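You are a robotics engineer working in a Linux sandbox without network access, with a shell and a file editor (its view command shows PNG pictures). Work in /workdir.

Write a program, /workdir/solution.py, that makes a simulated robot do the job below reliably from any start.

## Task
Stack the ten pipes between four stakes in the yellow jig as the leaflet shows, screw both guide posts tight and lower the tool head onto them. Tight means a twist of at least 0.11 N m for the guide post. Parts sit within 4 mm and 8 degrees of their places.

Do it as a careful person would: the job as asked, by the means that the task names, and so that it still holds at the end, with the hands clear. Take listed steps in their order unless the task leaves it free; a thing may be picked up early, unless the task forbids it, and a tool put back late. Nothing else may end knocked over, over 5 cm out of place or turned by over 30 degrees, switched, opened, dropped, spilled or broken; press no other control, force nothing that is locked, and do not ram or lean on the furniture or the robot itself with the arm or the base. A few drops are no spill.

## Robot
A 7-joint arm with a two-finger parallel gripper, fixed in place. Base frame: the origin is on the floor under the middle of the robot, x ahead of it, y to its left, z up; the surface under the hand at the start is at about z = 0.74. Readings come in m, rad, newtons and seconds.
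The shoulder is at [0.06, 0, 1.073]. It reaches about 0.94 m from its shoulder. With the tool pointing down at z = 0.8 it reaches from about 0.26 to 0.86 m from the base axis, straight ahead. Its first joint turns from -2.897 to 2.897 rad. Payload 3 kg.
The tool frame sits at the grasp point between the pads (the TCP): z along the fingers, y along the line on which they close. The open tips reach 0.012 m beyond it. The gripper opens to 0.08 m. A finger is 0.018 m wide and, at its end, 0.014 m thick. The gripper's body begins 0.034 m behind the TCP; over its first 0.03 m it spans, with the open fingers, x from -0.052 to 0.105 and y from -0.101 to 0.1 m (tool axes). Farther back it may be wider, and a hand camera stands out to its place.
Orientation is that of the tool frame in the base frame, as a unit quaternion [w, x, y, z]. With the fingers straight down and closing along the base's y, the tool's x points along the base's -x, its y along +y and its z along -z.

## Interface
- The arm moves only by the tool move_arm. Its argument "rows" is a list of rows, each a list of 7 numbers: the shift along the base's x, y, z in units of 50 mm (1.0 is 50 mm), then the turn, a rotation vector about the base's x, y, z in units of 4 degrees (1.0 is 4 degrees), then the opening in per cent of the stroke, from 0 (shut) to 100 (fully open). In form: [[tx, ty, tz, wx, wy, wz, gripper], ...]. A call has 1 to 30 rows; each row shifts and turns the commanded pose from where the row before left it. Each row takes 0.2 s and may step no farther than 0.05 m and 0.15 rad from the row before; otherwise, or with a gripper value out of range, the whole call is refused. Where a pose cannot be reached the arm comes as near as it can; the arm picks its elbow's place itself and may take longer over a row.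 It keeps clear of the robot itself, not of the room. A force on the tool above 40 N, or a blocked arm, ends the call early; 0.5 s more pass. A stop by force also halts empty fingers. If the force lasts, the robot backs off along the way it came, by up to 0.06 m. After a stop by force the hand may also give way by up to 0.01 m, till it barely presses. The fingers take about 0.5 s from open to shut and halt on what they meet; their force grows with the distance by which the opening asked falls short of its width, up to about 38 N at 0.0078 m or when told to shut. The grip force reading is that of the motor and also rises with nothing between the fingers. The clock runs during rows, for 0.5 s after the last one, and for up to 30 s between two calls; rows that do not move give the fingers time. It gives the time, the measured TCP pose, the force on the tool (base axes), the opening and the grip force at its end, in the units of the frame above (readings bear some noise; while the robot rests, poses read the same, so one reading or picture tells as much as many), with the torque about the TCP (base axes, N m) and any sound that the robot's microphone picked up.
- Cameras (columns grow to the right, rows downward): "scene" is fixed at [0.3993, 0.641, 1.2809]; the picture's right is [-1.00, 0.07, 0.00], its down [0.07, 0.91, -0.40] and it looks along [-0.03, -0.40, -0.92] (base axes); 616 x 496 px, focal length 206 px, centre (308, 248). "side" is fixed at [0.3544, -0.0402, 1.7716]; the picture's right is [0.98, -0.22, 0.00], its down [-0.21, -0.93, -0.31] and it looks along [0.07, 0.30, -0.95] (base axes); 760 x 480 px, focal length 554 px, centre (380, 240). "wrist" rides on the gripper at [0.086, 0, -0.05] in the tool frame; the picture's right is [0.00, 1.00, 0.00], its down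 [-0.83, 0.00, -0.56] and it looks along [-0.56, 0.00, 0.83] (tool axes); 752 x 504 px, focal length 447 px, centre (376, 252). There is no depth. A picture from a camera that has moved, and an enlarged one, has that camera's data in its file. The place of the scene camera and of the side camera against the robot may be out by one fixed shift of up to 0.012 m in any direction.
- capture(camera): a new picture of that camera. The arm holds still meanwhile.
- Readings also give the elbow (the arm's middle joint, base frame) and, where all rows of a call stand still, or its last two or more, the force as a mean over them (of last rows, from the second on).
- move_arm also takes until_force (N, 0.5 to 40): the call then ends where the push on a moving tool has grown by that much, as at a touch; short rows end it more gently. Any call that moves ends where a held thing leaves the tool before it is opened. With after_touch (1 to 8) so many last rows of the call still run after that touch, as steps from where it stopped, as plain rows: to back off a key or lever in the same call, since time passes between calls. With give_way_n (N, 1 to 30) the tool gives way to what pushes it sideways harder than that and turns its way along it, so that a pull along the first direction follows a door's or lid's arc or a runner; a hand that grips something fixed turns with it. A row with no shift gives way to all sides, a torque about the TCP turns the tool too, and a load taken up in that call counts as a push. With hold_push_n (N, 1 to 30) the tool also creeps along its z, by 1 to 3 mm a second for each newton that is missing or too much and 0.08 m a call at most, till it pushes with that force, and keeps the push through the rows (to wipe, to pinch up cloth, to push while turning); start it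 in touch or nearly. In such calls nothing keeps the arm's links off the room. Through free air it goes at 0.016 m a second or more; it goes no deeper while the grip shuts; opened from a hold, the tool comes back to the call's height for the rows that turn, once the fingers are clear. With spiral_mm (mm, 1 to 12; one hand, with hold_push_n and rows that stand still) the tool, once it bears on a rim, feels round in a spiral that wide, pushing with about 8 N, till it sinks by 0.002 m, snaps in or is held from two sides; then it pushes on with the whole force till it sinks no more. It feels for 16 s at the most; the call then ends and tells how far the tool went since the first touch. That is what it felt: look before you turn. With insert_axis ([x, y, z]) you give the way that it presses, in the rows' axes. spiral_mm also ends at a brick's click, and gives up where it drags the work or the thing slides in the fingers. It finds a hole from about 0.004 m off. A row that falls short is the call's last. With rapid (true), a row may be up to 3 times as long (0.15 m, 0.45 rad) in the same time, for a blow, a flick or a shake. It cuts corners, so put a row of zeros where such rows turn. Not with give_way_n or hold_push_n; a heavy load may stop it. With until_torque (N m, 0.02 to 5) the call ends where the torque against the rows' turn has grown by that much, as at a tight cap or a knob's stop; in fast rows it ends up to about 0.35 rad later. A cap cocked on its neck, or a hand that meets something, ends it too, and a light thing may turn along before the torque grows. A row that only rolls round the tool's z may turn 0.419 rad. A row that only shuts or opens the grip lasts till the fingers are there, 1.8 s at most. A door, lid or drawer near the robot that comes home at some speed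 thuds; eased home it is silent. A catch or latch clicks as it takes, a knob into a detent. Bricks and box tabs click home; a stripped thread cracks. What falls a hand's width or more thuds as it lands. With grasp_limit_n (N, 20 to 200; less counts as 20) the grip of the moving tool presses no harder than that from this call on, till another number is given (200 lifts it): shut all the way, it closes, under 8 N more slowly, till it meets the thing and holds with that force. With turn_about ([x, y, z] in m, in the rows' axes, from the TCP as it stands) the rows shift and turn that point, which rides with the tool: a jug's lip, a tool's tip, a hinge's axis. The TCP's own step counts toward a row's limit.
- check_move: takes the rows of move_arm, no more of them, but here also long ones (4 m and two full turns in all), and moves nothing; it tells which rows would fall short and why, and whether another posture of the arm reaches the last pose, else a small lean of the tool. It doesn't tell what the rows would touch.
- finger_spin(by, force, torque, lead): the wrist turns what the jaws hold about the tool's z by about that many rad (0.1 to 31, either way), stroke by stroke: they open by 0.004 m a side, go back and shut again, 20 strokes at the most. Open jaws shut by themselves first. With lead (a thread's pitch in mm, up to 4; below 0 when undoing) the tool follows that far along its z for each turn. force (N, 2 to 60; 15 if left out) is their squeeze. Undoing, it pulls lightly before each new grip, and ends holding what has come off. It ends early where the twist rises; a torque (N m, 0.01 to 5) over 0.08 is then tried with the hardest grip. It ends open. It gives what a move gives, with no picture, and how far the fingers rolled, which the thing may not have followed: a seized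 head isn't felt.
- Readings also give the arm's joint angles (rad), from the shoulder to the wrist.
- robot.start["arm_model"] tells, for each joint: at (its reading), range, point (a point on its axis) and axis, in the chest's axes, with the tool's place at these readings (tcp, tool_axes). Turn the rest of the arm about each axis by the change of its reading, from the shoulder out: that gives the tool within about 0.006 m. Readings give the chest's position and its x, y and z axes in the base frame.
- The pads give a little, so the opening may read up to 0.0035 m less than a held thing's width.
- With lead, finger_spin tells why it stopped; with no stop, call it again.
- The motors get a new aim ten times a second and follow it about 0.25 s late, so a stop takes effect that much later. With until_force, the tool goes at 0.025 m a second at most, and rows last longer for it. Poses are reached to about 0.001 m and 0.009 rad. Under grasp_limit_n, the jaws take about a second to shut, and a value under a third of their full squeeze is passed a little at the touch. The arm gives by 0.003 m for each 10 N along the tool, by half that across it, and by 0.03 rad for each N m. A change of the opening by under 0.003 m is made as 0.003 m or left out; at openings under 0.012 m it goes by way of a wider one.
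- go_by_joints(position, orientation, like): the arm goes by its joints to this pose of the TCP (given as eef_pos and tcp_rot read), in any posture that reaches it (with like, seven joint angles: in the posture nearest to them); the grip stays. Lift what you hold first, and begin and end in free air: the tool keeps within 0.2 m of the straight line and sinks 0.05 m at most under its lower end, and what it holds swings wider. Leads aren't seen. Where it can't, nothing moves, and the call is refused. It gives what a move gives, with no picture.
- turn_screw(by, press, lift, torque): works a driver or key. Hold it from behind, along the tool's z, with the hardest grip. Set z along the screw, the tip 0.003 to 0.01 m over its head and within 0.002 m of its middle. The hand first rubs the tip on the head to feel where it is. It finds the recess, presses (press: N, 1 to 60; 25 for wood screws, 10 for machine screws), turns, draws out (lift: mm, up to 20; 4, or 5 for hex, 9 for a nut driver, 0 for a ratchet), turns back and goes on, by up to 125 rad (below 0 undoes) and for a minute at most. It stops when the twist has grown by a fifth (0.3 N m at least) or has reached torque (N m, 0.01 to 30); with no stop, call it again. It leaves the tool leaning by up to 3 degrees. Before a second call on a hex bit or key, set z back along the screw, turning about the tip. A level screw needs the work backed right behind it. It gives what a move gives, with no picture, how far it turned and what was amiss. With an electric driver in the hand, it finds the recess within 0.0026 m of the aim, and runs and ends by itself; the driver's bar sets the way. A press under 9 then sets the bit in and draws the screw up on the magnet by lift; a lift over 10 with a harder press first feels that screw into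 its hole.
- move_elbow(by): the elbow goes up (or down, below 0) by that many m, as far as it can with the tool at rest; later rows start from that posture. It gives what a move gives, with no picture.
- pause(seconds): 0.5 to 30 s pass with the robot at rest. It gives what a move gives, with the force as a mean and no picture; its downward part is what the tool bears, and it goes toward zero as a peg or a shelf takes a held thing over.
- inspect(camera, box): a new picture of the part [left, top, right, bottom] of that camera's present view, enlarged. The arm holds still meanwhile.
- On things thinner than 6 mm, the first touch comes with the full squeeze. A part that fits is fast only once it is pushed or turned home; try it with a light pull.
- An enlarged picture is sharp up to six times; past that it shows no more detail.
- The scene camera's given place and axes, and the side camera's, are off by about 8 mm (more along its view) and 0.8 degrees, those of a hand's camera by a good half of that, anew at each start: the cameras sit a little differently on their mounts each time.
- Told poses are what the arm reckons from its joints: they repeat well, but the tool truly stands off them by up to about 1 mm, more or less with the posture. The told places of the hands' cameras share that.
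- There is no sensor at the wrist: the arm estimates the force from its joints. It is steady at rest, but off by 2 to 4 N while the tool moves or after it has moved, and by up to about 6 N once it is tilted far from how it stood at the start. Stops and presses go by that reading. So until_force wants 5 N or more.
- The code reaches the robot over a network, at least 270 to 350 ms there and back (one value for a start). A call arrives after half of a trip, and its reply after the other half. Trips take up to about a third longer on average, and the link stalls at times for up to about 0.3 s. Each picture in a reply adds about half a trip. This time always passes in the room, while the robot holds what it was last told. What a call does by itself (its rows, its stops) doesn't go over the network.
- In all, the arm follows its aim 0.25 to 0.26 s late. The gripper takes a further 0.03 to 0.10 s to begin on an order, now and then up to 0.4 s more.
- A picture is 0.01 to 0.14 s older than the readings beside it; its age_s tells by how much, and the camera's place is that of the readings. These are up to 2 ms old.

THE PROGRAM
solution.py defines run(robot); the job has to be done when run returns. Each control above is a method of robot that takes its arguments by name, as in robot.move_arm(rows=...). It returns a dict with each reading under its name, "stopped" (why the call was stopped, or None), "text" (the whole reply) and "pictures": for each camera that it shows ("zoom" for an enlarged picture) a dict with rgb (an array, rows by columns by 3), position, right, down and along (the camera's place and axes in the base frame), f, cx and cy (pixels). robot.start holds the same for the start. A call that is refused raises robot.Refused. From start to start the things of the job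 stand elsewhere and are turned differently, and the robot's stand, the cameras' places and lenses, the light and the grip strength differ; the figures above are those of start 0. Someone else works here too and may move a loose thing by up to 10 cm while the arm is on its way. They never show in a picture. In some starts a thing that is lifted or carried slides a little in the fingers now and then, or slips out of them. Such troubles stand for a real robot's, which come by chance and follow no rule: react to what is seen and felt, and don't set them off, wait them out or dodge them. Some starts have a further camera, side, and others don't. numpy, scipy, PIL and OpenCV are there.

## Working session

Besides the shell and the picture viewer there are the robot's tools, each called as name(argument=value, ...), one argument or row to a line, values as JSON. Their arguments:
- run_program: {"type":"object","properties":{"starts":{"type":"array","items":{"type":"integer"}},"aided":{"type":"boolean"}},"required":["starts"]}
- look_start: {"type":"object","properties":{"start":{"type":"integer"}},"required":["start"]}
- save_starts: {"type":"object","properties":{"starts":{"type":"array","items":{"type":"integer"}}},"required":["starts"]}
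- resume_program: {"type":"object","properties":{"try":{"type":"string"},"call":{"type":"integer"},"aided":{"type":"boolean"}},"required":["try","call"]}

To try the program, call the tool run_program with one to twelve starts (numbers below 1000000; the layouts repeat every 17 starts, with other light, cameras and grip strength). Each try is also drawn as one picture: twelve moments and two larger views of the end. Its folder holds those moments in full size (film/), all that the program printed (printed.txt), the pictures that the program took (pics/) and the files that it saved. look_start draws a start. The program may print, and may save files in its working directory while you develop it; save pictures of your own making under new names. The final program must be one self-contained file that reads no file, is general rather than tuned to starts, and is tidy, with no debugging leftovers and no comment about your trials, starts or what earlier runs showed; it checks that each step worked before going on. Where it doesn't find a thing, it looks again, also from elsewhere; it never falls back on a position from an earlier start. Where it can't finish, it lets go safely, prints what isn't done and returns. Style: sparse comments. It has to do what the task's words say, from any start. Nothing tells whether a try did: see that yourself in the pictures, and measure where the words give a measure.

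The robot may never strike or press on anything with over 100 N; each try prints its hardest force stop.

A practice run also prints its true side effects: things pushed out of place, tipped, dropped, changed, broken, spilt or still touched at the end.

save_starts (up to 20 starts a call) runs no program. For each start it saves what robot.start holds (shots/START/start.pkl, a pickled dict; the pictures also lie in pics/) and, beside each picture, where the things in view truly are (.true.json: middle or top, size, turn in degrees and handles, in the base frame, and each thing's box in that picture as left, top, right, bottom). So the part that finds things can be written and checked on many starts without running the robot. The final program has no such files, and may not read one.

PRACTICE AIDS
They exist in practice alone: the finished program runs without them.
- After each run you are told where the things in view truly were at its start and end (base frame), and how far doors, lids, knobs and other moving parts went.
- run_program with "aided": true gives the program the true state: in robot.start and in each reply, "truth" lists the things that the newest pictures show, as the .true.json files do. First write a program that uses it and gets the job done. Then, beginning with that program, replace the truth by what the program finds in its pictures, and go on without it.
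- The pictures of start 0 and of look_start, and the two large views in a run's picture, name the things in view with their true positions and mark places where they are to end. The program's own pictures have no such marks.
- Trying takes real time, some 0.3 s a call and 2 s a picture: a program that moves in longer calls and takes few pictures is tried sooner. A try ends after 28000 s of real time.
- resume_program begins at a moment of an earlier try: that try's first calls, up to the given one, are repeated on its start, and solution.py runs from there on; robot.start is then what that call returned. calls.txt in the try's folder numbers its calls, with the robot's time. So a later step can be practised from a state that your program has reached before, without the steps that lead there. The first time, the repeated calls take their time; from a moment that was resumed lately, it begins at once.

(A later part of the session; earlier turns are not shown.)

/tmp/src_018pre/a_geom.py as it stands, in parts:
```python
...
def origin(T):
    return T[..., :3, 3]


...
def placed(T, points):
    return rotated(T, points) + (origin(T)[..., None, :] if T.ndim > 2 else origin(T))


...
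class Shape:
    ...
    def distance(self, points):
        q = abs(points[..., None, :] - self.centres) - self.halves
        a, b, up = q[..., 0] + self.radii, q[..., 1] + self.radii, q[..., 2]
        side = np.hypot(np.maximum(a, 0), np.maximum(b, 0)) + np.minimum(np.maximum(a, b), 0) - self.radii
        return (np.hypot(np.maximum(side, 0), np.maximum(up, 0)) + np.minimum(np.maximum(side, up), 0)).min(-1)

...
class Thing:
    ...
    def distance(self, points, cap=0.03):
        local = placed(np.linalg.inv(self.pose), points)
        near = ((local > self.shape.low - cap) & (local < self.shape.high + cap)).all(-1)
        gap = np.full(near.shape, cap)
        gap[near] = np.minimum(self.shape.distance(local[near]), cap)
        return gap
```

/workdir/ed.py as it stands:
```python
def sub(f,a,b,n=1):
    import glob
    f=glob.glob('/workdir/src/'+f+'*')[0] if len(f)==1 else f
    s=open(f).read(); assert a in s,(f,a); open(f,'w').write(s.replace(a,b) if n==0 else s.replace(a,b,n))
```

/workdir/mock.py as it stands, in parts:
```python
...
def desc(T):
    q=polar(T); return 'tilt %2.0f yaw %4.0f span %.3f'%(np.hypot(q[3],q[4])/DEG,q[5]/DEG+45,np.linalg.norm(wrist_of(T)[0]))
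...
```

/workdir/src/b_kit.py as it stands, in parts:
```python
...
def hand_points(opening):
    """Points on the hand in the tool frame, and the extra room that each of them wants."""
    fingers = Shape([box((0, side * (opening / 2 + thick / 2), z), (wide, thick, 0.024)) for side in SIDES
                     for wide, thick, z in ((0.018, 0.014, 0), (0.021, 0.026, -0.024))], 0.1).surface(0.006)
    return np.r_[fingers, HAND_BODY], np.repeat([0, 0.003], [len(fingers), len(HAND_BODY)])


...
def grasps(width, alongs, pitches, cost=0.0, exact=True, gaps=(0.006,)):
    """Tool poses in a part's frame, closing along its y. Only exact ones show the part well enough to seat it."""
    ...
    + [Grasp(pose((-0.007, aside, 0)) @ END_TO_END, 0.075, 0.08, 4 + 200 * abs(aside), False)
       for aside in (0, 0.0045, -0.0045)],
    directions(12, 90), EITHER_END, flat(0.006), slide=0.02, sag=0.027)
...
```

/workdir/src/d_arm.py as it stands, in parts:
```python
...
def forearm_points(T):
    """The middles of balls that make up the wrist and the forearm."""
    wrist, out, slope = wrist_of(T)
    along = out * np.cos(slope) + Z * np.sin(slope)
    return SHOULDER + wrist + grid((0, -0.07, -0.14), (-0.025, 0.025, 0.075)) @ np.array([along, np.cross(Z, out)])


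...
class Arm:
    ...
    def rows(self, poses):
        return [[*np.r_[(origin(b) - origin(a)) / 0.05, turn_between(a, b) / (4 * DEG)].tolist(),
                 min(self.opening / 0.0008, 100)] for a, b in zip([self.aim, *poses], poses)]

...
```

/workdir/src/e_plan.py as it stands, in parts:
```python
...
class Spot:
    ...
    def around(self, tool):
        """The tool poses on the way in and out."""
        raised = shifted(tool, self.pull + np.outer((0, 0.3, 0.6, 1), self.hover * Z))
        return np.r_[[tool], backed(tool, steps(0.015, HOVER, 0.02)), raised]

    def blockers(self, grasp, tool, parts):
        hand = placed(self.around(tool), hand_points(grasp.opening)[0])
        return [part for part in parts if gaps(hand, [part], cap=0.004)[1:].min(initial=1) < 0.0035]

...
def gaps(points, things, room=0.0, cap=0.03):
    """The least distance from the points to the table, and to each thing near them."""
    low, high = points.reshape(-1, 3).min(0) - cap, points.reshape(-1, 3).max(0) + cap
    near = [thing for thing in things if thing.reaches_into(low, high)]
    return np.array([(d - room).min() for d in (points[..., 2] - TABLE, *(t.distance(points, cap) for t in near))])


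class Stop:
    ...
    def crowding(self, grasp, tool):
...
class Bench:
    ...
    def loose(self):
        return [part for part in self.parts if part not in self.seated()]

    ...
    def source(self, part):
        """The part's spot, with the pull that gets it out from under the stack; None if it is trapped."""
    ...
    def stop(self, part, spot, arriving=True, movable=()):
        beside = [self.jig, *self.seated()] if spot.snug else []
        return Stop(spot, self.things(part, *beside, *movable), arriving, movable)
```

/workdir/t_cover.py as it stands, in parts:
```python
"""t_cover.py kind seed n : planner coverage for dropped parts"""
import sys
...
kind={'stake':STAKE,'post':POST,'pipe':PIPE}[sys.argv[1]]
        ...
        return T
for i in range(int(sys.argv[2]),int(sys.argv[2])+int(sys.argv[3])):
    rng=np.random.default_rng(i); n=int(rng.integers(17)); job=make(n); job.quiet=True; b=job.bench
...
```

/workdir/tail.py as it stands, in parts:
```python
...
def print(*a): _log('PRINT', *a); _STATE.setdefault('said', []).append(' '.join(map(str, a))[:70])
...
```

```bash
cd /workdir && cat > /tmp/e5.py <<'EOF'
from ed import sub
sub('b','for aside in (0, 0.0045, -0.0045)]','for aside in (0, 0.004, -0.004, 0.007, -0.007)]')
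sub('t_cover.py','for i in range(int(sys.argv[2]),int(sys.argv[2])+int(sys.argv[3])):','for i in (map(int,sys.argv[2].split(",")) if "," in sys.argv[2] else range(int(sys.argv[2]),int(sys.argv[2])+int(sys.argv[3]))):')
open('/workdir/t_cover.py','a').write('''    if res=='FAIL' and ',' in sys.argv[2]:
        mov=[o for o in b.loose() if o is not part]; st=b.stop(part,b.source(part),False,mov); rows=[]
        nm=lambda t:t.kind.name if t.kind else [k for k,v in globals().items() if v is t.shape][0]
        near=[t for t in st.things if np.linalg.norm(origin(t.pose)-origin(part.pose))<.5]
        for g,gr in enumerate(st.grasps):
            pts,room=hand_points(gr.opening)
            for t in np.flatnonzero(np.isfinite(st.costs[g]))[:60]:
                P=placed(st.tools[g,t],pts); d=gaps(P,near,room,.005).min()
                rows.append((d,g,t))
        rows.sort(reverse=True)
        for d,g,t in rows[:3]:
            gr=st.grasps[g]; pts,room=hand_points(gr.opening); tool=st.tools[g,t]; P=placed(st.spot.around(tool),pts)
            w=min(near,key=lambda o:(o.distance(P,.01)-room).min())
            print('    %.1f'%(d*1e3),gr.width,(origin(gr.pose)*1e3).round(),desc(tool),nm(w),'%.1f'%((w.distance(P,.01)-room).min()*1e3),'cost %.1f'%st.crowding(gr,tool),'arm %.0f'%(gaps(forearm_points(tool),st.things,.06,.1).min()*1e3),[nm(o) for o in st.spot.blockers(gr,tool,mov)])
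''')
EOF
PYTHONPATH=/workdir python /tmp/e5.py; export OMP_NUM_THREADS=1; (timeout 570 python t_cover.py stake 9,101,104,107,112 > /tmp/a.txt 2>&1 & timeout 570 python t_cover.py stake 113,116,122,124,126,123 > /tmp/b.txt 2>&1; wait); cat /tmp/a.txt /tmp/b.txt | tr -s ' '
```

```text
9 L 7 3 [-62. 101. 12.] [ 63. -76. 17.] FAIL 7s
 -0.3 0.012 [10. 0. 31.] tilt 31 yaw 30 span 0.663 JIG 0.4 cost inf arm 40 []
 -0.3 0.012 [10. 0. 31.] tilt 31 yaw 30 span 0.663 JIG 0.4 cost inf arm 40 []
 -0.3 0.012 [-10. 0. 0.] tilt 33 yaw 35 span 0.710 stake -0.3 cost inf arm 40 ['pipe']
101 L 5 3 [-262. 114. 6.] [16. 99. 0.] FAIL ii 34s
 1.6 0.012 [-10. 0. 22.] tilt 20 yaw 152 span 0.629 CRADLE 2.1 cost 2.3 arm 40 []
 1.6 0.012 [-10. 0. 22.] tilt 20 yaw 152 span 0.629 CRADLE 1.9 cost 3.4 arm 40 []
 1.6 0.012 [-10. 0. 12.] tilt 20 yaw 152 span 0.637 CRADLE 4.4 cost 1.5 arm 40 []
104 L 11 3 [-285. 66. 6.] [ -9. -100. 0.] ok iiittT 53s
107 L 1 2 [-159. 2. 8.] [-10. -99. 7.] FAIL T 22s
 -0.3 0.075 [-7. -7. 0.] tilt 4 yaw 76 span 0.569 JIG 2.0 cost inf arm 40 []
 -0.3 0.075 [-7. 7. 0.] tilt 4 yaw -104 span 0.569 JIG 2.0 cost inf arm 40 []
 -0.5 0.075 [-7. -7. 0.] tilt 8 yaw 75 span 0.564 JIG 1.8 cost inf arm 40 []
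112 L 3 0 [ 1. 163. 18.] [99. 11. 0.] FAIL TTT 31s
 -0.8 0.075 [-7. 7. 0.] tilt 7 yaw 11 span 0.679 LEAFLET -0.8 cost inf arm 40 []
 -2.3 0.075 [-7. -7. 0.] tilt 45 yaw 191 span 0.618 stake -4.5 cost inf arm -12 []
 -2.3 0.075 [-7. -4. 0.] tilt 45 yaw 191 span 0.619 stake -4.6 cost inf arm -12 []
113 L 4 0 [-335. -109. 6.] [-25. -97. 0.] FAIL TTTi 23s
 -0.6 0.075 [-7. -7. 0.] tilt 7 yaw 45 span 0.450 CRADLE -0.6 cost inf arm 40 ['pipe', 'pipe']
 -0.8 0.012 [10. 0. 31.] tilt 20 yaw -47 span 0.407 CRADLE -0.8 cost inf arm 40 ['pipe']
 -0.8 0.012 [-10. 0. 31.] tilt 20 yaw 133 span 0.407 CRADLE -0.8 cost inf arm 40 ['pipe']
116 L 4 0 [ 42. 149. 6.] [ 95. -30. 0.] FAIL TTT 15s
 -5.8 0.075 [-7. 7. 0.] tilt 0 yaw -9 span 0.645 LEAFLET -5.8 cost inf arm 40 []
 -7.6 0.075 [-7. 7. 0.] tilt 45 yaw 171 span 0.572 LEAFLET -7.6 cost inf arm 4 []
 -8.2 0.075 [-7. 4. 0.] tilt 0 yaw -9 span 0.648 LEAFLET -8.2 cost inf arm 40 []
122 L 14 3 [-370. -23. 8.] [25. 97. -7.] FAIL 17s
 -0.3 0.075 [-7. 7. 0.] tilt 4 yaw 49 span 0.600 SOCKET 0.3 cost inf arm 40 ['pipe', 'pipe']
 -0.3 0.075 [-7. 4. 0.] tilt 4 yaw 49 span 0.602 SOCKET 0.3 cost inf arm 40 ['pipe']
 -0.3 0.075 [-7. 0. 0.] tilt 4 yaw 49 span 0.604 SOCKET -0.0 cost inf arm 40 ['pipe']
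124 L 14 3 [-49. 113. 6.] [ -1. -100. 0.] FAIL 10s
 1.6 0.012 [-10. 0. 0.] tilt 20 yaw 181 span 0.602 stake 0.5 cost inf arm 40 []
 1.6 0.012 [-10. 0. 0.] tilt 20 yaw 181 span 0.602 stake 0.5 cost inf arm 40 []
 0.2 0.012 [-7. 0. 22.] tilt 0 yaw 1 span 0.680 stake 0.2 cost inf arm 40 []
126 L 5 0 [ 68. -86. 6.] [ 99. -13. 0.] FAIL TTT 11s
 -2.5 0.075 [-7. 7. 0.] tilt 45 yaw 182 span 0.408 BEVEL -2.5 cost inf arm 40 ['tool head']
 -3.1 0.075 [-7. -7. 0.] tilt 7 yaw 182 span 0.486 stake -4.4 cost inf arm 40 ['tool head']
 -3.4 0.075 [-7. 4. 0.] tilt 7 yaw 182 span 0.452 BEVEL -4.0 cost inf arm 40 ['tool head']
123 L 0 2 [-567. -4. 6.] [40. 92. 0.] FAIL T 11s
 1.6 0.012 [10. 0. 31.] tilt 20 yaw -70 span 0.614 CRADLE 7.0 cost inf arm -35 []
 1.6 0.012 [10. 0. 31.] tilt 20 yaw 115 span 0.686 CRADLE 7.0 cost inf arm 20 []
 1.6 0.012 [10. 0. 31.] tilt 20 yaw -70 span 0.614 CRADLE 7.0 cost inf arm -35 []
```

```bash
cd /workdir && ls && wc -l src/*.py && cat build.py && cat tail.py && cat drops.py
```

```text
build.py
cal.pkl
cal003.npy
colstat.py
data.py
dev.py
dimfit.py
drops.py
dump.py
ed.py
exp2.py
exp_full.py
exp_tip.py
exp_tq.py
lib0.py
lib1.py
m1.py
m2.py
m3.py
m4.py
meas.py
mock.py
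offs.py
par.sh
pics
rep.py
runs
sheet.py
shots
show.py
solution.py
src
start0
t1.py
t2.py
t3.py
t_bias.py
t_cal.py
t_col.py
t_confirm.py
t_cover.py
t_dims.py
t_hand.py
t_head.py
t_held.py
t_inhand.py
t_lost.py
t_map.py
t_mask.py
t_mouth.py
t_plan.py
t_search.py
t_true.py
t_width.py
tail.py
v
  191 src/a_geom.py
  124 src/b_kit.py
  294 src/c_vision.py
  152 src/d_arm.py
  229 src/e_plan.py
  426 src/f_job.py
 1416 total
import sys,dev
open('/workdir/solution.py','w').write(dev.source()+''.join(open(f'/workdir/{t}.py').read() for t in sys.argv[1:]))


# ======== debug tail
import builtins, pickle, time, traceback
_LOG, _PICS, _STATE = [], [], {}
np.set_printoptions(precision=1, suppress=True, linewidth=200)
_U, _V = np.array([1, -1, 0]) / 2 ** .5, np.array([1, 1, 0]) / 2 ** .5
def _log(*a):
    job = _STATE.get('job'); _LOG.append(('%6.1f ' % job.arm.reading['time'] if job else '') + ' '.join(map(str, a)))
def print(*a): _log('PRINT', *a); _STATE.setdefault('said', []).append(' '.join(map(str, a))[:70])
def _b(p):
    job = _STATE['job']
    return (placed(np.linalg.inv(job.bench.frame), np.array(p)) if job.bench else np.array(p)) * 1000
def _desc(T):
    q = polar(T); return '%s tilt %.0f yaw %.0f span %.3f' % (_b(origin(T)).round(), np.hypot(q[3], q[4]) / DEG, q[5] / DEG + 45, np.linalg.norm(wrist_of(T)[0]))
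def _err(part):
    tr = [np.array(t['centre']) for t in _STATE.get('truth') or [] if part.kind.name in t['name']]
    if not tr: return ''
    e = min(placed(part.pose, (part.shape.low + part.shape.high) / 2) - tr, key=np.linalg.norm)
    return 'err %s' % (np.array([e @ _U, e @ _V, e[2]]) * 1000)
def _wrap(cls, name, after=None, before=None):
    f = getattr(cls, name) if cls else globals()[name]
    def g(*a, **k):
        if before: before(*a, **k)
        t = time.process_time(); r = f(*a, **k); _STATE['dt'] = time.process_time() - t
        if after: after(r, *a, **k)
        return r
    if cls: setattr(cls, name, g)
    else: globals()[name] = g
def _look(self):
    r = self.robot.capture(camera='wrist'); _STATE['truth'] = r.get('truth'); p = dict(r['pictures']['wrist'])
    _PICS.append(dict(t=self.reading['time'], pic={**p, 'rgb': cv2.imencode('.jpg', p['rgb'], [1, 97])[1]}, truth=r.get('truth'), tool=self.pose,
                      mount=self.camera.mount, light=self.camera.light))
    return View(p, self.camera, rows=380)
Arm.look = _look
def _order(r, self, control, **k):
    x = self.reading; _STATE['q'] = np.maximum(_STATE.get('q', 0), np.abs(x['joint angles']))
    if r and 'left the tool' in r: _STATE.setdefault('said', []).append('LOST %s at %s' % (_STATE['job'].load and _STATE['job'].load.kind.name, _b(origin(self.pose)).round()))
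    if r or control != 'move_arm' or len(k) > 1 or 'short' in x['text'].split('truth')[0] or 'out of reach' in x['text']:
        _log('  ', control, {a: b for a, b in k.items() if a != 'rows'}, 'z %.4f' % x['eef_pos'][2], 'F', x['contact_force'], 'Tz', x['ft_torque'][2], 'w', x['width'], (r or '').replace('the force on the tool changed by as much as was asked', 'TOUCH').split(';')[0][:110],
             [l[:150] for l in x['text'].split('\n') if not l.startswith(('joints allow', 'stopped', 'mean force')) and l.split(':')[0] not in ('time', 'eef_pos', 'tcp_rot', 'contact_force', 'ft_torque', 'width', 'gripper_force', 'joint angles', 'elbow', 'chest position', 'chest axes', 'stopped', 'truth')][:4] or '')
_wrap(Arm, 'order', _order)
_wrap(Arm, 'grip', lambda r, s, o: o or _log('   grip', r, s.reading['gripper_force'], np.round(s.reading['joint angles'], 2).tolist()))
_wrap(Arm, 'feel', lambda r, s, g: _log('   feel short %.1f' % (r * 1000)))
_wrap(Arm, 'reaches', lambda r, s, p: r or _log('   no reach', _desc(p[-1])))
def _aligned(r, views, thing, sigma, frame, *a, **k):
    _STATE.setdefault('first', []).append(r)
    if not _STATE.get('searching'):
        old = _STATE['old']
        _log('   align', thing.kind.name if thing.kind else 'jig/other', len(views), 'pic', len(_PICS) - 1, '%.2f' % r, 'moved', (_b(origin(thing.pose)) - _b(origin(old))), 'turn %.1f' % (np.linalg.norm(turn_between(old, thing.pose)) / DEG), _err(thing) if thing.kind else '')
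        _PICS[-1].setdefault('fits', []).append((thing.kind.name if thing.kind else 'jig', old, thing.pose))
_wrap(None, 'align', _aligned, lambda v, thing, *a, **k: _STATE.update(old=thing.pose))
def _searched(r, views, kind, wanted, *a):
    _STATE['searching'] = False
    _log('search', kind.name, len(r), 'of', wanted, 'views', len(views), 'pic', len(_PICS) - 1, 't %.1f' % _STATE['dt'], _STATE.pop('scores', ''), *['%s %s' % (_b(origin(p.pose)).round(), np.round(rotated(np.linalg.inv(_STATE['job'].bench.frame), axis(p.pose)), 2).tolist()) for p in r if wanted < 4])
    _PICS[-1].setdefault('fits', []).extend((kind.name, p.pose, p.pose) for p in r)
_wrap(None, 'search', _searched, lambda *a: _STATE.update(searching=True))
def _inhand(r, view, part, tool, width):
    _STATE['searching'] = False; old = _STATE['old2']
    _log('   inhand', part.kind.name, 'pic', len(_PICS) - 1, '%.2f' % _STATE['first'][0], 'n', len(_STATE['first']), 'w', width, 'moved', (_b(origin(part.pose)) - _b(origin(old))), 'turn %.1f' % (np.linalg.norm(turn_between(old, part.pose)) / DEG), _err(part))
    _PICS[-1].setdefault('fits', []).append((part.kind.name, old, part.pose))
_wrap(None, 'find_in_hand', _inhand, lambda v, part, *a: _STATE.update(searching=True, old2=part.pose, first=[]))
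_wrap(None, 'find_mouth', lambda r, v, p, *a: _log('   mouth %.2f' % r, 'moved', _b(origin(p.pose)) - _b(origin(_STATE['old3']))) or _STATE.setdefault('first', []).append(r), lambda v, p, *a: _STATE.update(old3=p.pose))
_wrap(Job, 'square_up', lambda r, s, seat: _STATE.setdefault('said', []).append('push %s %.1f' % (r, seat.error() * 1000)), lambda s, seat: _log('SQUARE %.1f' % (seat.error() * 1000)))
_wrap(None, 'fit_at', lambda r, *a: _STATE.setdefault('scores', []).append(round(float(r[0]), 2)))
_wrap(Job, 'plan', lambda r, s, part, goals, via=(), mov=(): _log('PLAN', part.kind.name, len(goals), len(via) + 1000 * len(mov), 't %.1f' % _STATE['dt'], *((_desc(r.start @ r.grasp.pose), '->', _desc(r.goal @ r.grasp.pose), 'g', origin(r.grasp.pose) * 1000) if r else ('none',))))
_wrap(Job, 'tighten', before=lambda s, seat: _log('TIGHTEN'))
_wrap(Job, 'calibrate', lambda r, s, t: _log('CAL', r, s.arm.camera.mount * 1000, s.arm.camera.light, r and np.round(origin(s.bench.frame), 4).tolist()))
_wrap(Job, '__init__', lambda r, s, robot: _STATE.update(job=s))
_run = run
def run(robot):
    _first = robot.start.get('truth')
    try:
        _run(robot)
    except Exception:
        _log(traceback.format_exc()); _STATE.setdefault('said', []).append('CRASH ' + traceback.format_exc()[-200:])
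    job = _STATE['job']
    if job.bench:
        _log('FRAME', np.round(origin(job.bench.frame), 4).tolist())
    if job.bench and _STATE.get('truth') and _first:
        seen = {}
        for c in ('scene', 'wrist'):
            for t in robot.capture(camera=c).get('truth') or []: seen[t['name'], tuple(t['centre'])] = t
        J = np.array([t for t in _first if t['name'] == 'guide post'][0]['centre']) - .4 * _U + .045 * _V
        want = {'pipe': [((n - 1) / 2 - k) * .0387 * _U + (.79 + .0276 * r) * Z for r, n in enumerate((4, 3, 2, 1)) for k in range(n)],
                'stake': [a * _U + b * _V + .789 * Z for a in (.083, -.083) for b in (.045, -.045)], 'post': [a * _U + .862 * Z for a in (.124, -.124)], 'head': [.94 * Z]}
        worst = {}
        for (n, c), t in seen.items():
            k = n.split()[-1]; e = min(np.array(c) - J * (1, 1, 0) - want[k], key=np.linalg.norm)
            _log('END', n, np.array([e @ _U, e @ _V, e[2]]) * 1000, t['yaw'], t['tilt']); worst.setdefault(k, []).append(np.linalg.norm(e) * 1000)
        _STATE.setdefault('said', []).append(' '.join('%d %s %.1f' % (len(v), k, max(v)) for k, v in worst.items()))
    open('log.txt', 'w').write('\n'.join(_LOG)); pickle.dump(_PICS, open('pics.pkl', 'wb'))
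    builtins.print(_STATE.get('said'), _STATE['q'][[0, 2, 4]])
# forced drops: the thousands digit of the start picks what is dropped
import os
_S = int(os.getcwd().split('start')[-1]); _rng = np.random.default_rng(_S)
_PLAN = {1: [(STAKE, int(_rng.integers(4))), (PIPE, int(_rng.integers(10)))],
         2: [(POST, int(_rng.integers(2))), (HEAD, 0)],
         3: [(PIPE, int(k)) for k in _rng.choice(10, 2, replace=False)],
         4: [(STAKE, int(_rng.integers(4))), (POST, int(_rng.integers(2)))],
         5: [(HEAD, 0)], 6: [(POST, int(_rng.integers(2)))], 7: [(PIPE, int(_rng.integers(10)))], 8: [(STAKE, int(_rng.integers(4)))],
         9: [(STAKE, 0), (STAKE, 1), (STAKE, 2), (STAKE, 3), (POST, 0), (POST, 1)]}[_S // 1000 % 10]
_follow, _lower = Arm.follow, Job.lower
def _lower2(self, spot, goal):
    seats = [s for s in self.bench.seats if s.kind is spot.kind]
    if spot in seats and (spot.kind, seats.index(spot)) in _PLAN:
        _PLAN.remove((spot.kind, seats.index(spot))); _STATE['drop'] = _rng.uniform() * 0.85
    return _lower(self, spot, goal)
def _follow2(self, poses):
    f = _STATE.pop('drop', None)
    if f is None: return _follow(self, poses)
    n = max(1, int(f * len(poses))); _follow(self, poses[:n]); job = _STATE['job']
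    _log('DROP', job.load.kind.name, '%.2f' % f, _desc(self.aim)); _STATE.setdefault('said', []).append('DROP %s %.2f' % (job.load.kind.name, f))
    self.grip(min(self.reading['width'] + 0.006, 0.08)); self.robot.pause(seconds=1); self.grip(0)
    raise Upset('forced')
Arm.follow, Job.lower = _follow2, _lower2
```

```bash
cd /workdir && cat src/a_geom.py src/b_kit.py
```

```text
"""Builds the pipe stack in the yellow jig: stakes, pipes 4-3-2-1, guide posts, tool head."""
import re
from collections import Counter, namedtuple
from contextlib import suppress
from functools import lru_cache

import cv2
import numpy as np
from scipy.sparse.csgraph import dijkstra
from scipy.spatial.transform import Rotation

X, Y, Z = np.eye(3)
DEG = np.pi / 180
TABLE = 0.74
SHOULDER = np.array([0.06, 0, 1.073])


class Trouble(Exception):
    """The job can't be finished."""


class Upset(Exception):
    """A step went wrong; the bench has to be looked over before going on."""


# ---------------------------------------------------------------- geometry

def unit(v):
    return v / np.maximum(np.linalg.norm(v, axis=-1, keepdims=True), 1e-9)


def dot(a, b):
    return np.einsum("...i,...i", a, b)


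def angle(a, b):
    return np.arccos(np.clip(dot(unit(a), unit(b)), -1, 1))


def pose(shift=(0, 0, 0), turn=(0, 0, 0)):
    """4x4 poses from shifts and rotation vectors, one or many."""
    shift, turn = np.broadcast_arrays(np.asarray(shift, float), np.asarray(turn, float))
    T = np.zeros(shift.shape[:-1] + (4, 4))
    T[..., :3, :3] = Rotation.from_rotvec(turn.reshape(-1, 3).copy()).as_matrix().reshape(shift.shape + (3,))
    T[..., :3, 3], T[..., 3, 3] = shift, 1
    return T


def origin(T):
    return T[..., :3, 3]


def axis(T, k=2):
    return T[..., :3, k]


def rotated(T, v):
    return v @ np.swapaxes(T[..., :3, :3], -1, -2)


def placed(T, points):
    return rotated(T, points) + (origin(T)[..., None, :] if T.ndim > 2 else origin(T))


def shifted(T, by):
    return pose(by) @ T


def turned(T, by, about=None):
    about = origin(T) if about is None else about
    return pose(about, by) @ pose(-about) @ T


def swing(a, b):
    """The shortest rotation vector that takes direction a to b."""
    return unit(np.cross(a, b) + 1e-7 * X) * angle(a, b)[..., None]


def turn_between(A, B):
    return Rotation.from_matrix(B[:3, :3] @ A[:3, :3].T).as_rotvec()


def steps(low, high, step):
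    return np.linspace(low, high, int(np.ceil((high - low) / step - 1e-6)) + 1)


def grid(*ranges):
    return np.stack(np.meshgrid(*ranges, indexing="ij"), -1).reshape(-1, len(ranges))


# ---------------------------------------------------------------- shapes

PLAIN, YELLOW, BLUE, STEEL, BLACK, RED = range(6)
Solid = namedtuple("Solid", "centre half radius tint bore drawn")


def box(centre, size, tint=PLAIN, drawn=True):
    return Solid(np.array(centre, float), np.array(size) / 2, 0, tint, 0, drawn)


def rod(low, high, width, tint=PLAIN, at=(0, 0), bore=0, drawn=True):
    half = np.array([width, width, high - low]) / 2
    return Solid(np.array([*at, (low + high) / 2]), half, width / 2, tint, bore / 2, drawn)


def edge_samples(solid, spacing):
    """Rows of point, tangent, the two faces' normals, outline radius and tint."""
    def along(half):
        count = max(2, round(2 * half / spacing))
        return (2 * (np.arange(count) + 0.5) / count - 1) * half

    def row(point, tangent, first, second, radius=0):
        return [*(solid.centre + point), *tangent, *first, *second, radius, solid.tint]

    half, rows = solid.half, []
    if solid.radius:
        rows += [row(z * Z, side * Z, 0 * Z, 0 * Z, solid.radius) for side in (1, -1) for z in along(half[2])]
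        for a in np.arange(20) * np.pi / 10:
            out = np.cos(a) * X + np.sin(a) * Y
            for cap in (Z, -Z):
                rows.append(row(solid.radius * out + half * cap, np.cross(Z, out), cap, out))
                if solid.bore:
                    rows.append(row(solid.bore * out + half * cap, np.cross(Z, out), cap, cap))
    else:
        for run, first, second in ((X, Y, Z), (Y, Z, X), (Z, X, Y)):
            for a, b in grid((1, -1), (1, -1)):
                corner = half * (a * first + b * second)
                rows += [row(corner + s * run, run, a * first, b * second) for s in along(half @ run)]
    return rows


class Shape:
    """A rigid thing made of boxes and of rods along its z."""

    def __init__(self, solids, spacing=0.005):
        self.solids = solids
        self.centres = np.array([s.centre for s in solids])
        self.halves = np.array([s.half for s in solids])
        self.radii = np.array([s.radius for s in solids])
        self.low, self.high = (self.centres - self.halves).min(0), (self.centres + self.halves).max(0)
        rows = np.array([r for s in solids if s.drawn for r in edge_samples(s, spacing)]).reshape(-1, 14)
        lifted = rows[:, :3] + rows[:, 12:13] * Y + 2e-4 * (rows[:, 6:9] + rows[:, 9:12])
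        self.edges = rows[self.distance(lifted) > -1e-4]

    def distance(self, points):
        q = abs(points[..., None, :] - self.centres) - self.halves
        a, b, up = q[..., 0] + self.radii, q[..., 1] + self.radii, q[..., 2]
        side = np.hypot(np.maximum(a, 0), np.maximum(b, 0)) + np.minimum(np.maximum(a, b), 0) - self.radii
        return (np.hypot(np.maximum(side, 0), np.maximum(up, 0)) + np.minimum(np.maximum(side, up), 0)).min(-1)

    def surface(self, spacing):
        """Points spread over the faces."""
        points = []
        for s in self.solids:
            block = grid(*(steps(-h, h, spacing) for h in s.half))
            block = block[(abs(block) > s.half - 1e-6).any(1)]
            if s.radius:
                block[:, :2] *= s.radius / np.maximum(np.hypot(block[:, 0], block[:, 1]), s.radius)[:, None]
            points.append(block + s.centre)
        points = np.concatenate(points)
        return points[self.distance(points) > -1e-3]

    def outline(self, T, eye, pick=slice(None)):
        """The edges at pose(s) T as an eye sees them: points, outward normals, weights, which are rims, tints."""
        rows = self.edges[pick]
        point, tangent, first, second, radius = rows[:, :3], rows[:, 3:6], rows[:, 6:9], rows[:, 9:12], rows[:, 12]
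        sight = dot(np.swapaxes(T[..., :3, :3], -1, -2), (eye - origin(T))[..., None, :])[..., None, :] - point
        across = np.cross(tangent, sight)
        gap = np.maximum(np.sqrt(dot(across, across)), 0.02)
        normal = across * (np.where(dot(across, first + second) < 0, -1, 1) / gap)[..., None]
        front, back = dot(sight, first) > 0, dot(sight, second) > 0
        weight = (front | back | (radius > 0)) * gap / np.sqrt(dot(sight, sight))
        point = point + normal * (radius * (1 + (radius / gap) ** 2 / 2))[..., None]
        return placed(T, point), rotated(T, normal), weight, (front ^ back) | (radius > 0), rows[:, 13].astype(int)


class Thing:
    def __init__(self, shape, T, kind=None):
        self.shape, self.pose, self.kind = shape, T, kind

    def reaches_into(self, low, high):
        middle = placed(self.pose, (self.shape.low + self.shape.high) / 2)
        half = abs(self.pose[:3, :3]) @ (self.shape.high - self.shape.low) / 2
        return (middle - half < high).all() and (middle + half > low).all()

    def distance(self, points, cap=0.03):
        local = placed(np.linalg.inv(self.pose), points)
        near = ((local > self.shape.low - cap) & (local < self.shape.high + cap)).all(-1)
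        gap = np.full(near.shape, cap)
        gap[near] = np.minimum(self.shape.distance(local[near]), cap)
        return gap
# ---------------------------------------------------------------- the hand

DOWN = pose(turn=np.pi * Y)
SIDES = (1, -1)
HAND_BODY = Shape([
    box((0, 0, -0.045), (0.042, 0.202, 0.022)),
    box((0, 0, -0.076), (0.064, 0.202, 0.048)),
    box((-0.04, 0, -0.075), (0.024, 0.036, 0.05)),
    box((0.068, 0, -0.068), (0.074, 0.05, 0.054)),
    rod(-0.2, -0.1, 0.1)], 0.1).surface(0.01)


@lru_cache(None)
def hand_points(opening):
    """Points on the hand in the tool frame, and the extra room that each of them wants."""
    fingers = Shape([box((0, side * (opening / 2 + thick / 2), z), (wide, thick, 0.024)) for side in SIDES
                     for wide, thick, z in ((0.018, 0.014, 0), (0.021, 0.026, -0.024))], 0.1).surface(0.006)
    return np.r_[fingers, HAND_BODY], np.repeat([0, 0.003], [len(fingers), len(HAND_BODY)])


def backed(T, by):
    return T @ pose(-np.multiply.outer(by, Z))


# ---------------------------------------------------------------- the kit

Grasp = namedtuple("Grasp", "pose width opening cost exact")


def grasps(width, alongs, pitches, cost=0.0, exact=True, gaps=(0.006,)):
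    """Tool poses in a part's frame, closing along its y. Only exact ones show the part well enough to seat it."""
    made = []
    for along, pitch, depth, gap in grid(alongs, np.array(pitches) * DEG, (0, 0.004, 0.007, 0.01), gaps):
        corner = 0.012 * abs(np.sin(pitch)) + 0.009 * abs(np.cos(pitch))
        if depth == 0 or (width < 0.04 and abs(pitch) > 40 * DEG and depth < corner - 0.0043):
            T = pose((-depth * np.sign(pitch), 0, along)) @ DOWN @ pose(turn=-pitch * Y)
            made.append(Grasp(T, width, width + 2 * gap, cost + 80 * depth + 400 * (gaps[0] - gap), exact))
    return made


def directions(step, lowest):
    """Poses whose z axes cover the sky down to that far from the zenith."""
    return pose(turn=[tilt * (np.cos(a) * X + np.sin(a) * Y) for tilt in steps(0, lowest * DEG, step * DEG)
                      for a in steps(0, 2 * np.pi, step * DEG / (np.sin(tilt) + 1e-3))[1:]])


class Kind:
    """A sort of part: how it looks, how it can lie and how it can be held.

    scores are the agreements that find such a part, and that confirm one; sag is how far it can slide in the grip."""

    def __init__(self, name, count, solids, tint, girth, scores, holds, guesses, twins, lying, slide=0.004, sag=0.0):
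        self.name, self.count, self.shape, self.tint, self.girth = name, count, Shape(solids), tint, girth
        self.sure, self.likely = scores
        self.guesses, self.twins, self.lying, self.slide = guesses, twins, lying, slide
        self.sag, self.round = sag, len(twins) > 2
        self.long_axis = 2 if self.round else 1
        self.wobble = np.array([5, 5, 0 if self.round else 5])
        self.reach = min(girth / 4, 0.006)
        self.skin = self.shape.surface(0.008)
        self.core = np.outer(np.linspace(self.shape.low[2], self.shape.high[2], 12)[1:-1], Z)
        self.grasps = [g for g in holds if self.shape.distance(
            placed(backed(g.pose, steps(0, 0.03, 0.01)), hand_points(g.opening)[0])).min() > 0.0015]


SPINS = pose(turn=np.outer(np.r_[steps(-165, 180, 15), 7, -7, 22, -22, 26, -26], DEG * Z))
EITHER_END = np.r_[SPINS, pose(turn=np.pi * X) @ SPINS]
END_TO_END = pose(turn=np.pi / 2 * Y) @ pose(turn=np.pi / 2 * Z)
TOP_DOWN, TIGHT = (0, 6, 12, 18, 25, 32), (0.006, 0.003)


def flat(height):
    return [pose(height * Z, np.pi / 2 * Y)]


STAKE = Kind(
    "stake", 4, [rod(-0.0357, 0.0357, 0.0118, BLUE), rod(-0.0375, 0.0375, 0.008, BLUE, drawn=False)],
    BLUE, 0.012, (0.33, 0.22),
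    grasps(0.012, [0.0125], TOP_DOWN) + grasps(0.012, [0.0235], TOP_DOWN, 0.8)
    + grasps(0.012, (0.028, 0.02, 0.012, 0.004), (42, 48, 55), 0.5, gaps=TIGHT)
    + grasps(0.012, (0, 0.012, 0.022, 0.031), (90, 70, -70, -90), 0.5, False, TIGHT)
    + [Grasp(pose((-0.007, aside, 0)) @ END_TO_END, 0.075, 0.08, 4 + 200 * abs(aside), False)
       for aside in (0, 0.004, -0.004, 0.007, -0.007)],
    directions(12, 90), EITHER_END, flat(0.006), slide=0.02, sag=0.027)
PIPE = Kind(
    "pipe", 10, [rod(-0.0697, 0.0697, 0.0335, STEEL, bore=0.026)], STEEL, 0.034, (0.33, 0.21),
    [Grasp(pose((-0.0045, 0, along)) @ DOWN @ pose(turn=-np.pi / 2 * Y), 0.0337, 0.0337 + 2 * gap,
           60 * abs(along + 0.004) + 400 * (0.006 - gap), True)
     for along, gap in grid((-0.004, 0.004, -0.012, 0.016, -0.024), TIGHT)]
    + grasps(0.0337, (0.04, 0.058), (0, 25, 48, 70, 90, -90), 2, False),
    directions(12, 90), EITHER_END, flat(0.017), slide=0.035)
POST = Kind(
    "guide post", 2, [rod(-0.1285, -0.1175, 0.01), rod(-0.1175, 0.0393, 0.0158), rod(-0.014, 0.014, 0.0236, BLACK),
                      rod(0.0393, 0.067, 0.01), rod(0.067, 0.0705, 0.005, drawn=False)],
    BLACK, 0.024, (0.3, 0.19),
    grasps(0.016, [0.0395], TOP_DOWN)
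    + grasps(0.024, [0], (55, 60, 66, 73), 0.5, gaps=TIGHT)
    + grasps(0.016, [0.036], (42, 50), 3, gaps=TIGHT)
    + grasps(0.024, [0], (90, -70, -90), 0.8, False, TIGHT)
    + grasps(0.016, (-0.03, -0.045, -0.06), (90, 72, -72, -90), 0.5, False, TIGHT),
    directions(5, 115), SPINS, flat(0.012), sag=0.027)
HEAD_RESTS = [pose(height * Z, turn * DEG * Y) for height, turn in ((0.065, 0), (0.024, 90), (0.022, 180))]
HEAD_ANGLES = grid(steps(9, 180, 9), steps(-45, 45, 15), steps(30, 360, 30))
HEAD = Kind(
    "tool head", 1, [box((0, 0, 0), (0.0443, 0.0587, 0.0424), RED), box((0, 0, -0.026), (0.0178, 0.226, 0.0074)),
                     box((0, 0, -0.0328), (0.05, 0.056, 0.004)), box((0, 0, -0.05), (0.041, 0.04, 0.03), BLACK),
                     *(rod(-0.0294, -0.0164, 0.024, at=(0, side * 0.124), bore=0.0113) for side in SIDES)],
    RED, 0.055, (0.38, 0.35), grasps(0.06, [0.006], steps(-140, 140, 10), gaps=(0.01,)),
    pose(turn=Rotation.from_euler("ZXY", HEAD_ANGLES * DEG).as_rotvec()),
    pose(turn=[0 * Z, np.pi * Z]), HEAD_RESTS)
KINDS = PIPE, STAKE, HEAD, POST

# The jig's frame: x along its plate, y away from the robot, z = 0 on top of the plate.
PLATE = 0.01
JIG = Shape([box((0, 0, -PLATE / 2), (0.2995, 0.1497, PLATE), YELLOW),
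             *(rod(0, 0.0217, 0.03, at=(side * 0.124, 0), bore=0.01) for side in SIDES),
             *(rod(0, 0.0217, 0.024, YELLOW, at=at, bore=0.012) for at in grid((0.083, -0.083), (0.045, -0.045))),
             *(box((0, side * 0.045, 0.013), (0.14, 0.02, 0.026), drawn=False) for side in SIDES)], 0.008)
BEVEL = Shape([box((0, 0, 0.006), (0.2975, 0.1477, 0.012))], 1)
LEAFLET = Shape([box(0 * Z, (0.8, 0.1, 0.32))], 1)
CLUTTER = Shape([box((0, 0.44, 0.1), (1.6, 0.4, 0.2)), box((-0.8, 0, 0.1), (0.38, 0.8, 0.2))], 1)
SOCKET = Shape([box((0, 0, 0.003), (0.04, 0.065, 0.006), drawn=False), rod(0, 0.0245, 0.024)])
CRADLE = Shape([box((side * 0.045, 0, high / 2), (wide, long, high)) for side in SIDES
                for wide, long, high in ((0.026, 0.064, 0.0065), (0.021, 0.034, 0.025))], 0.1)
```

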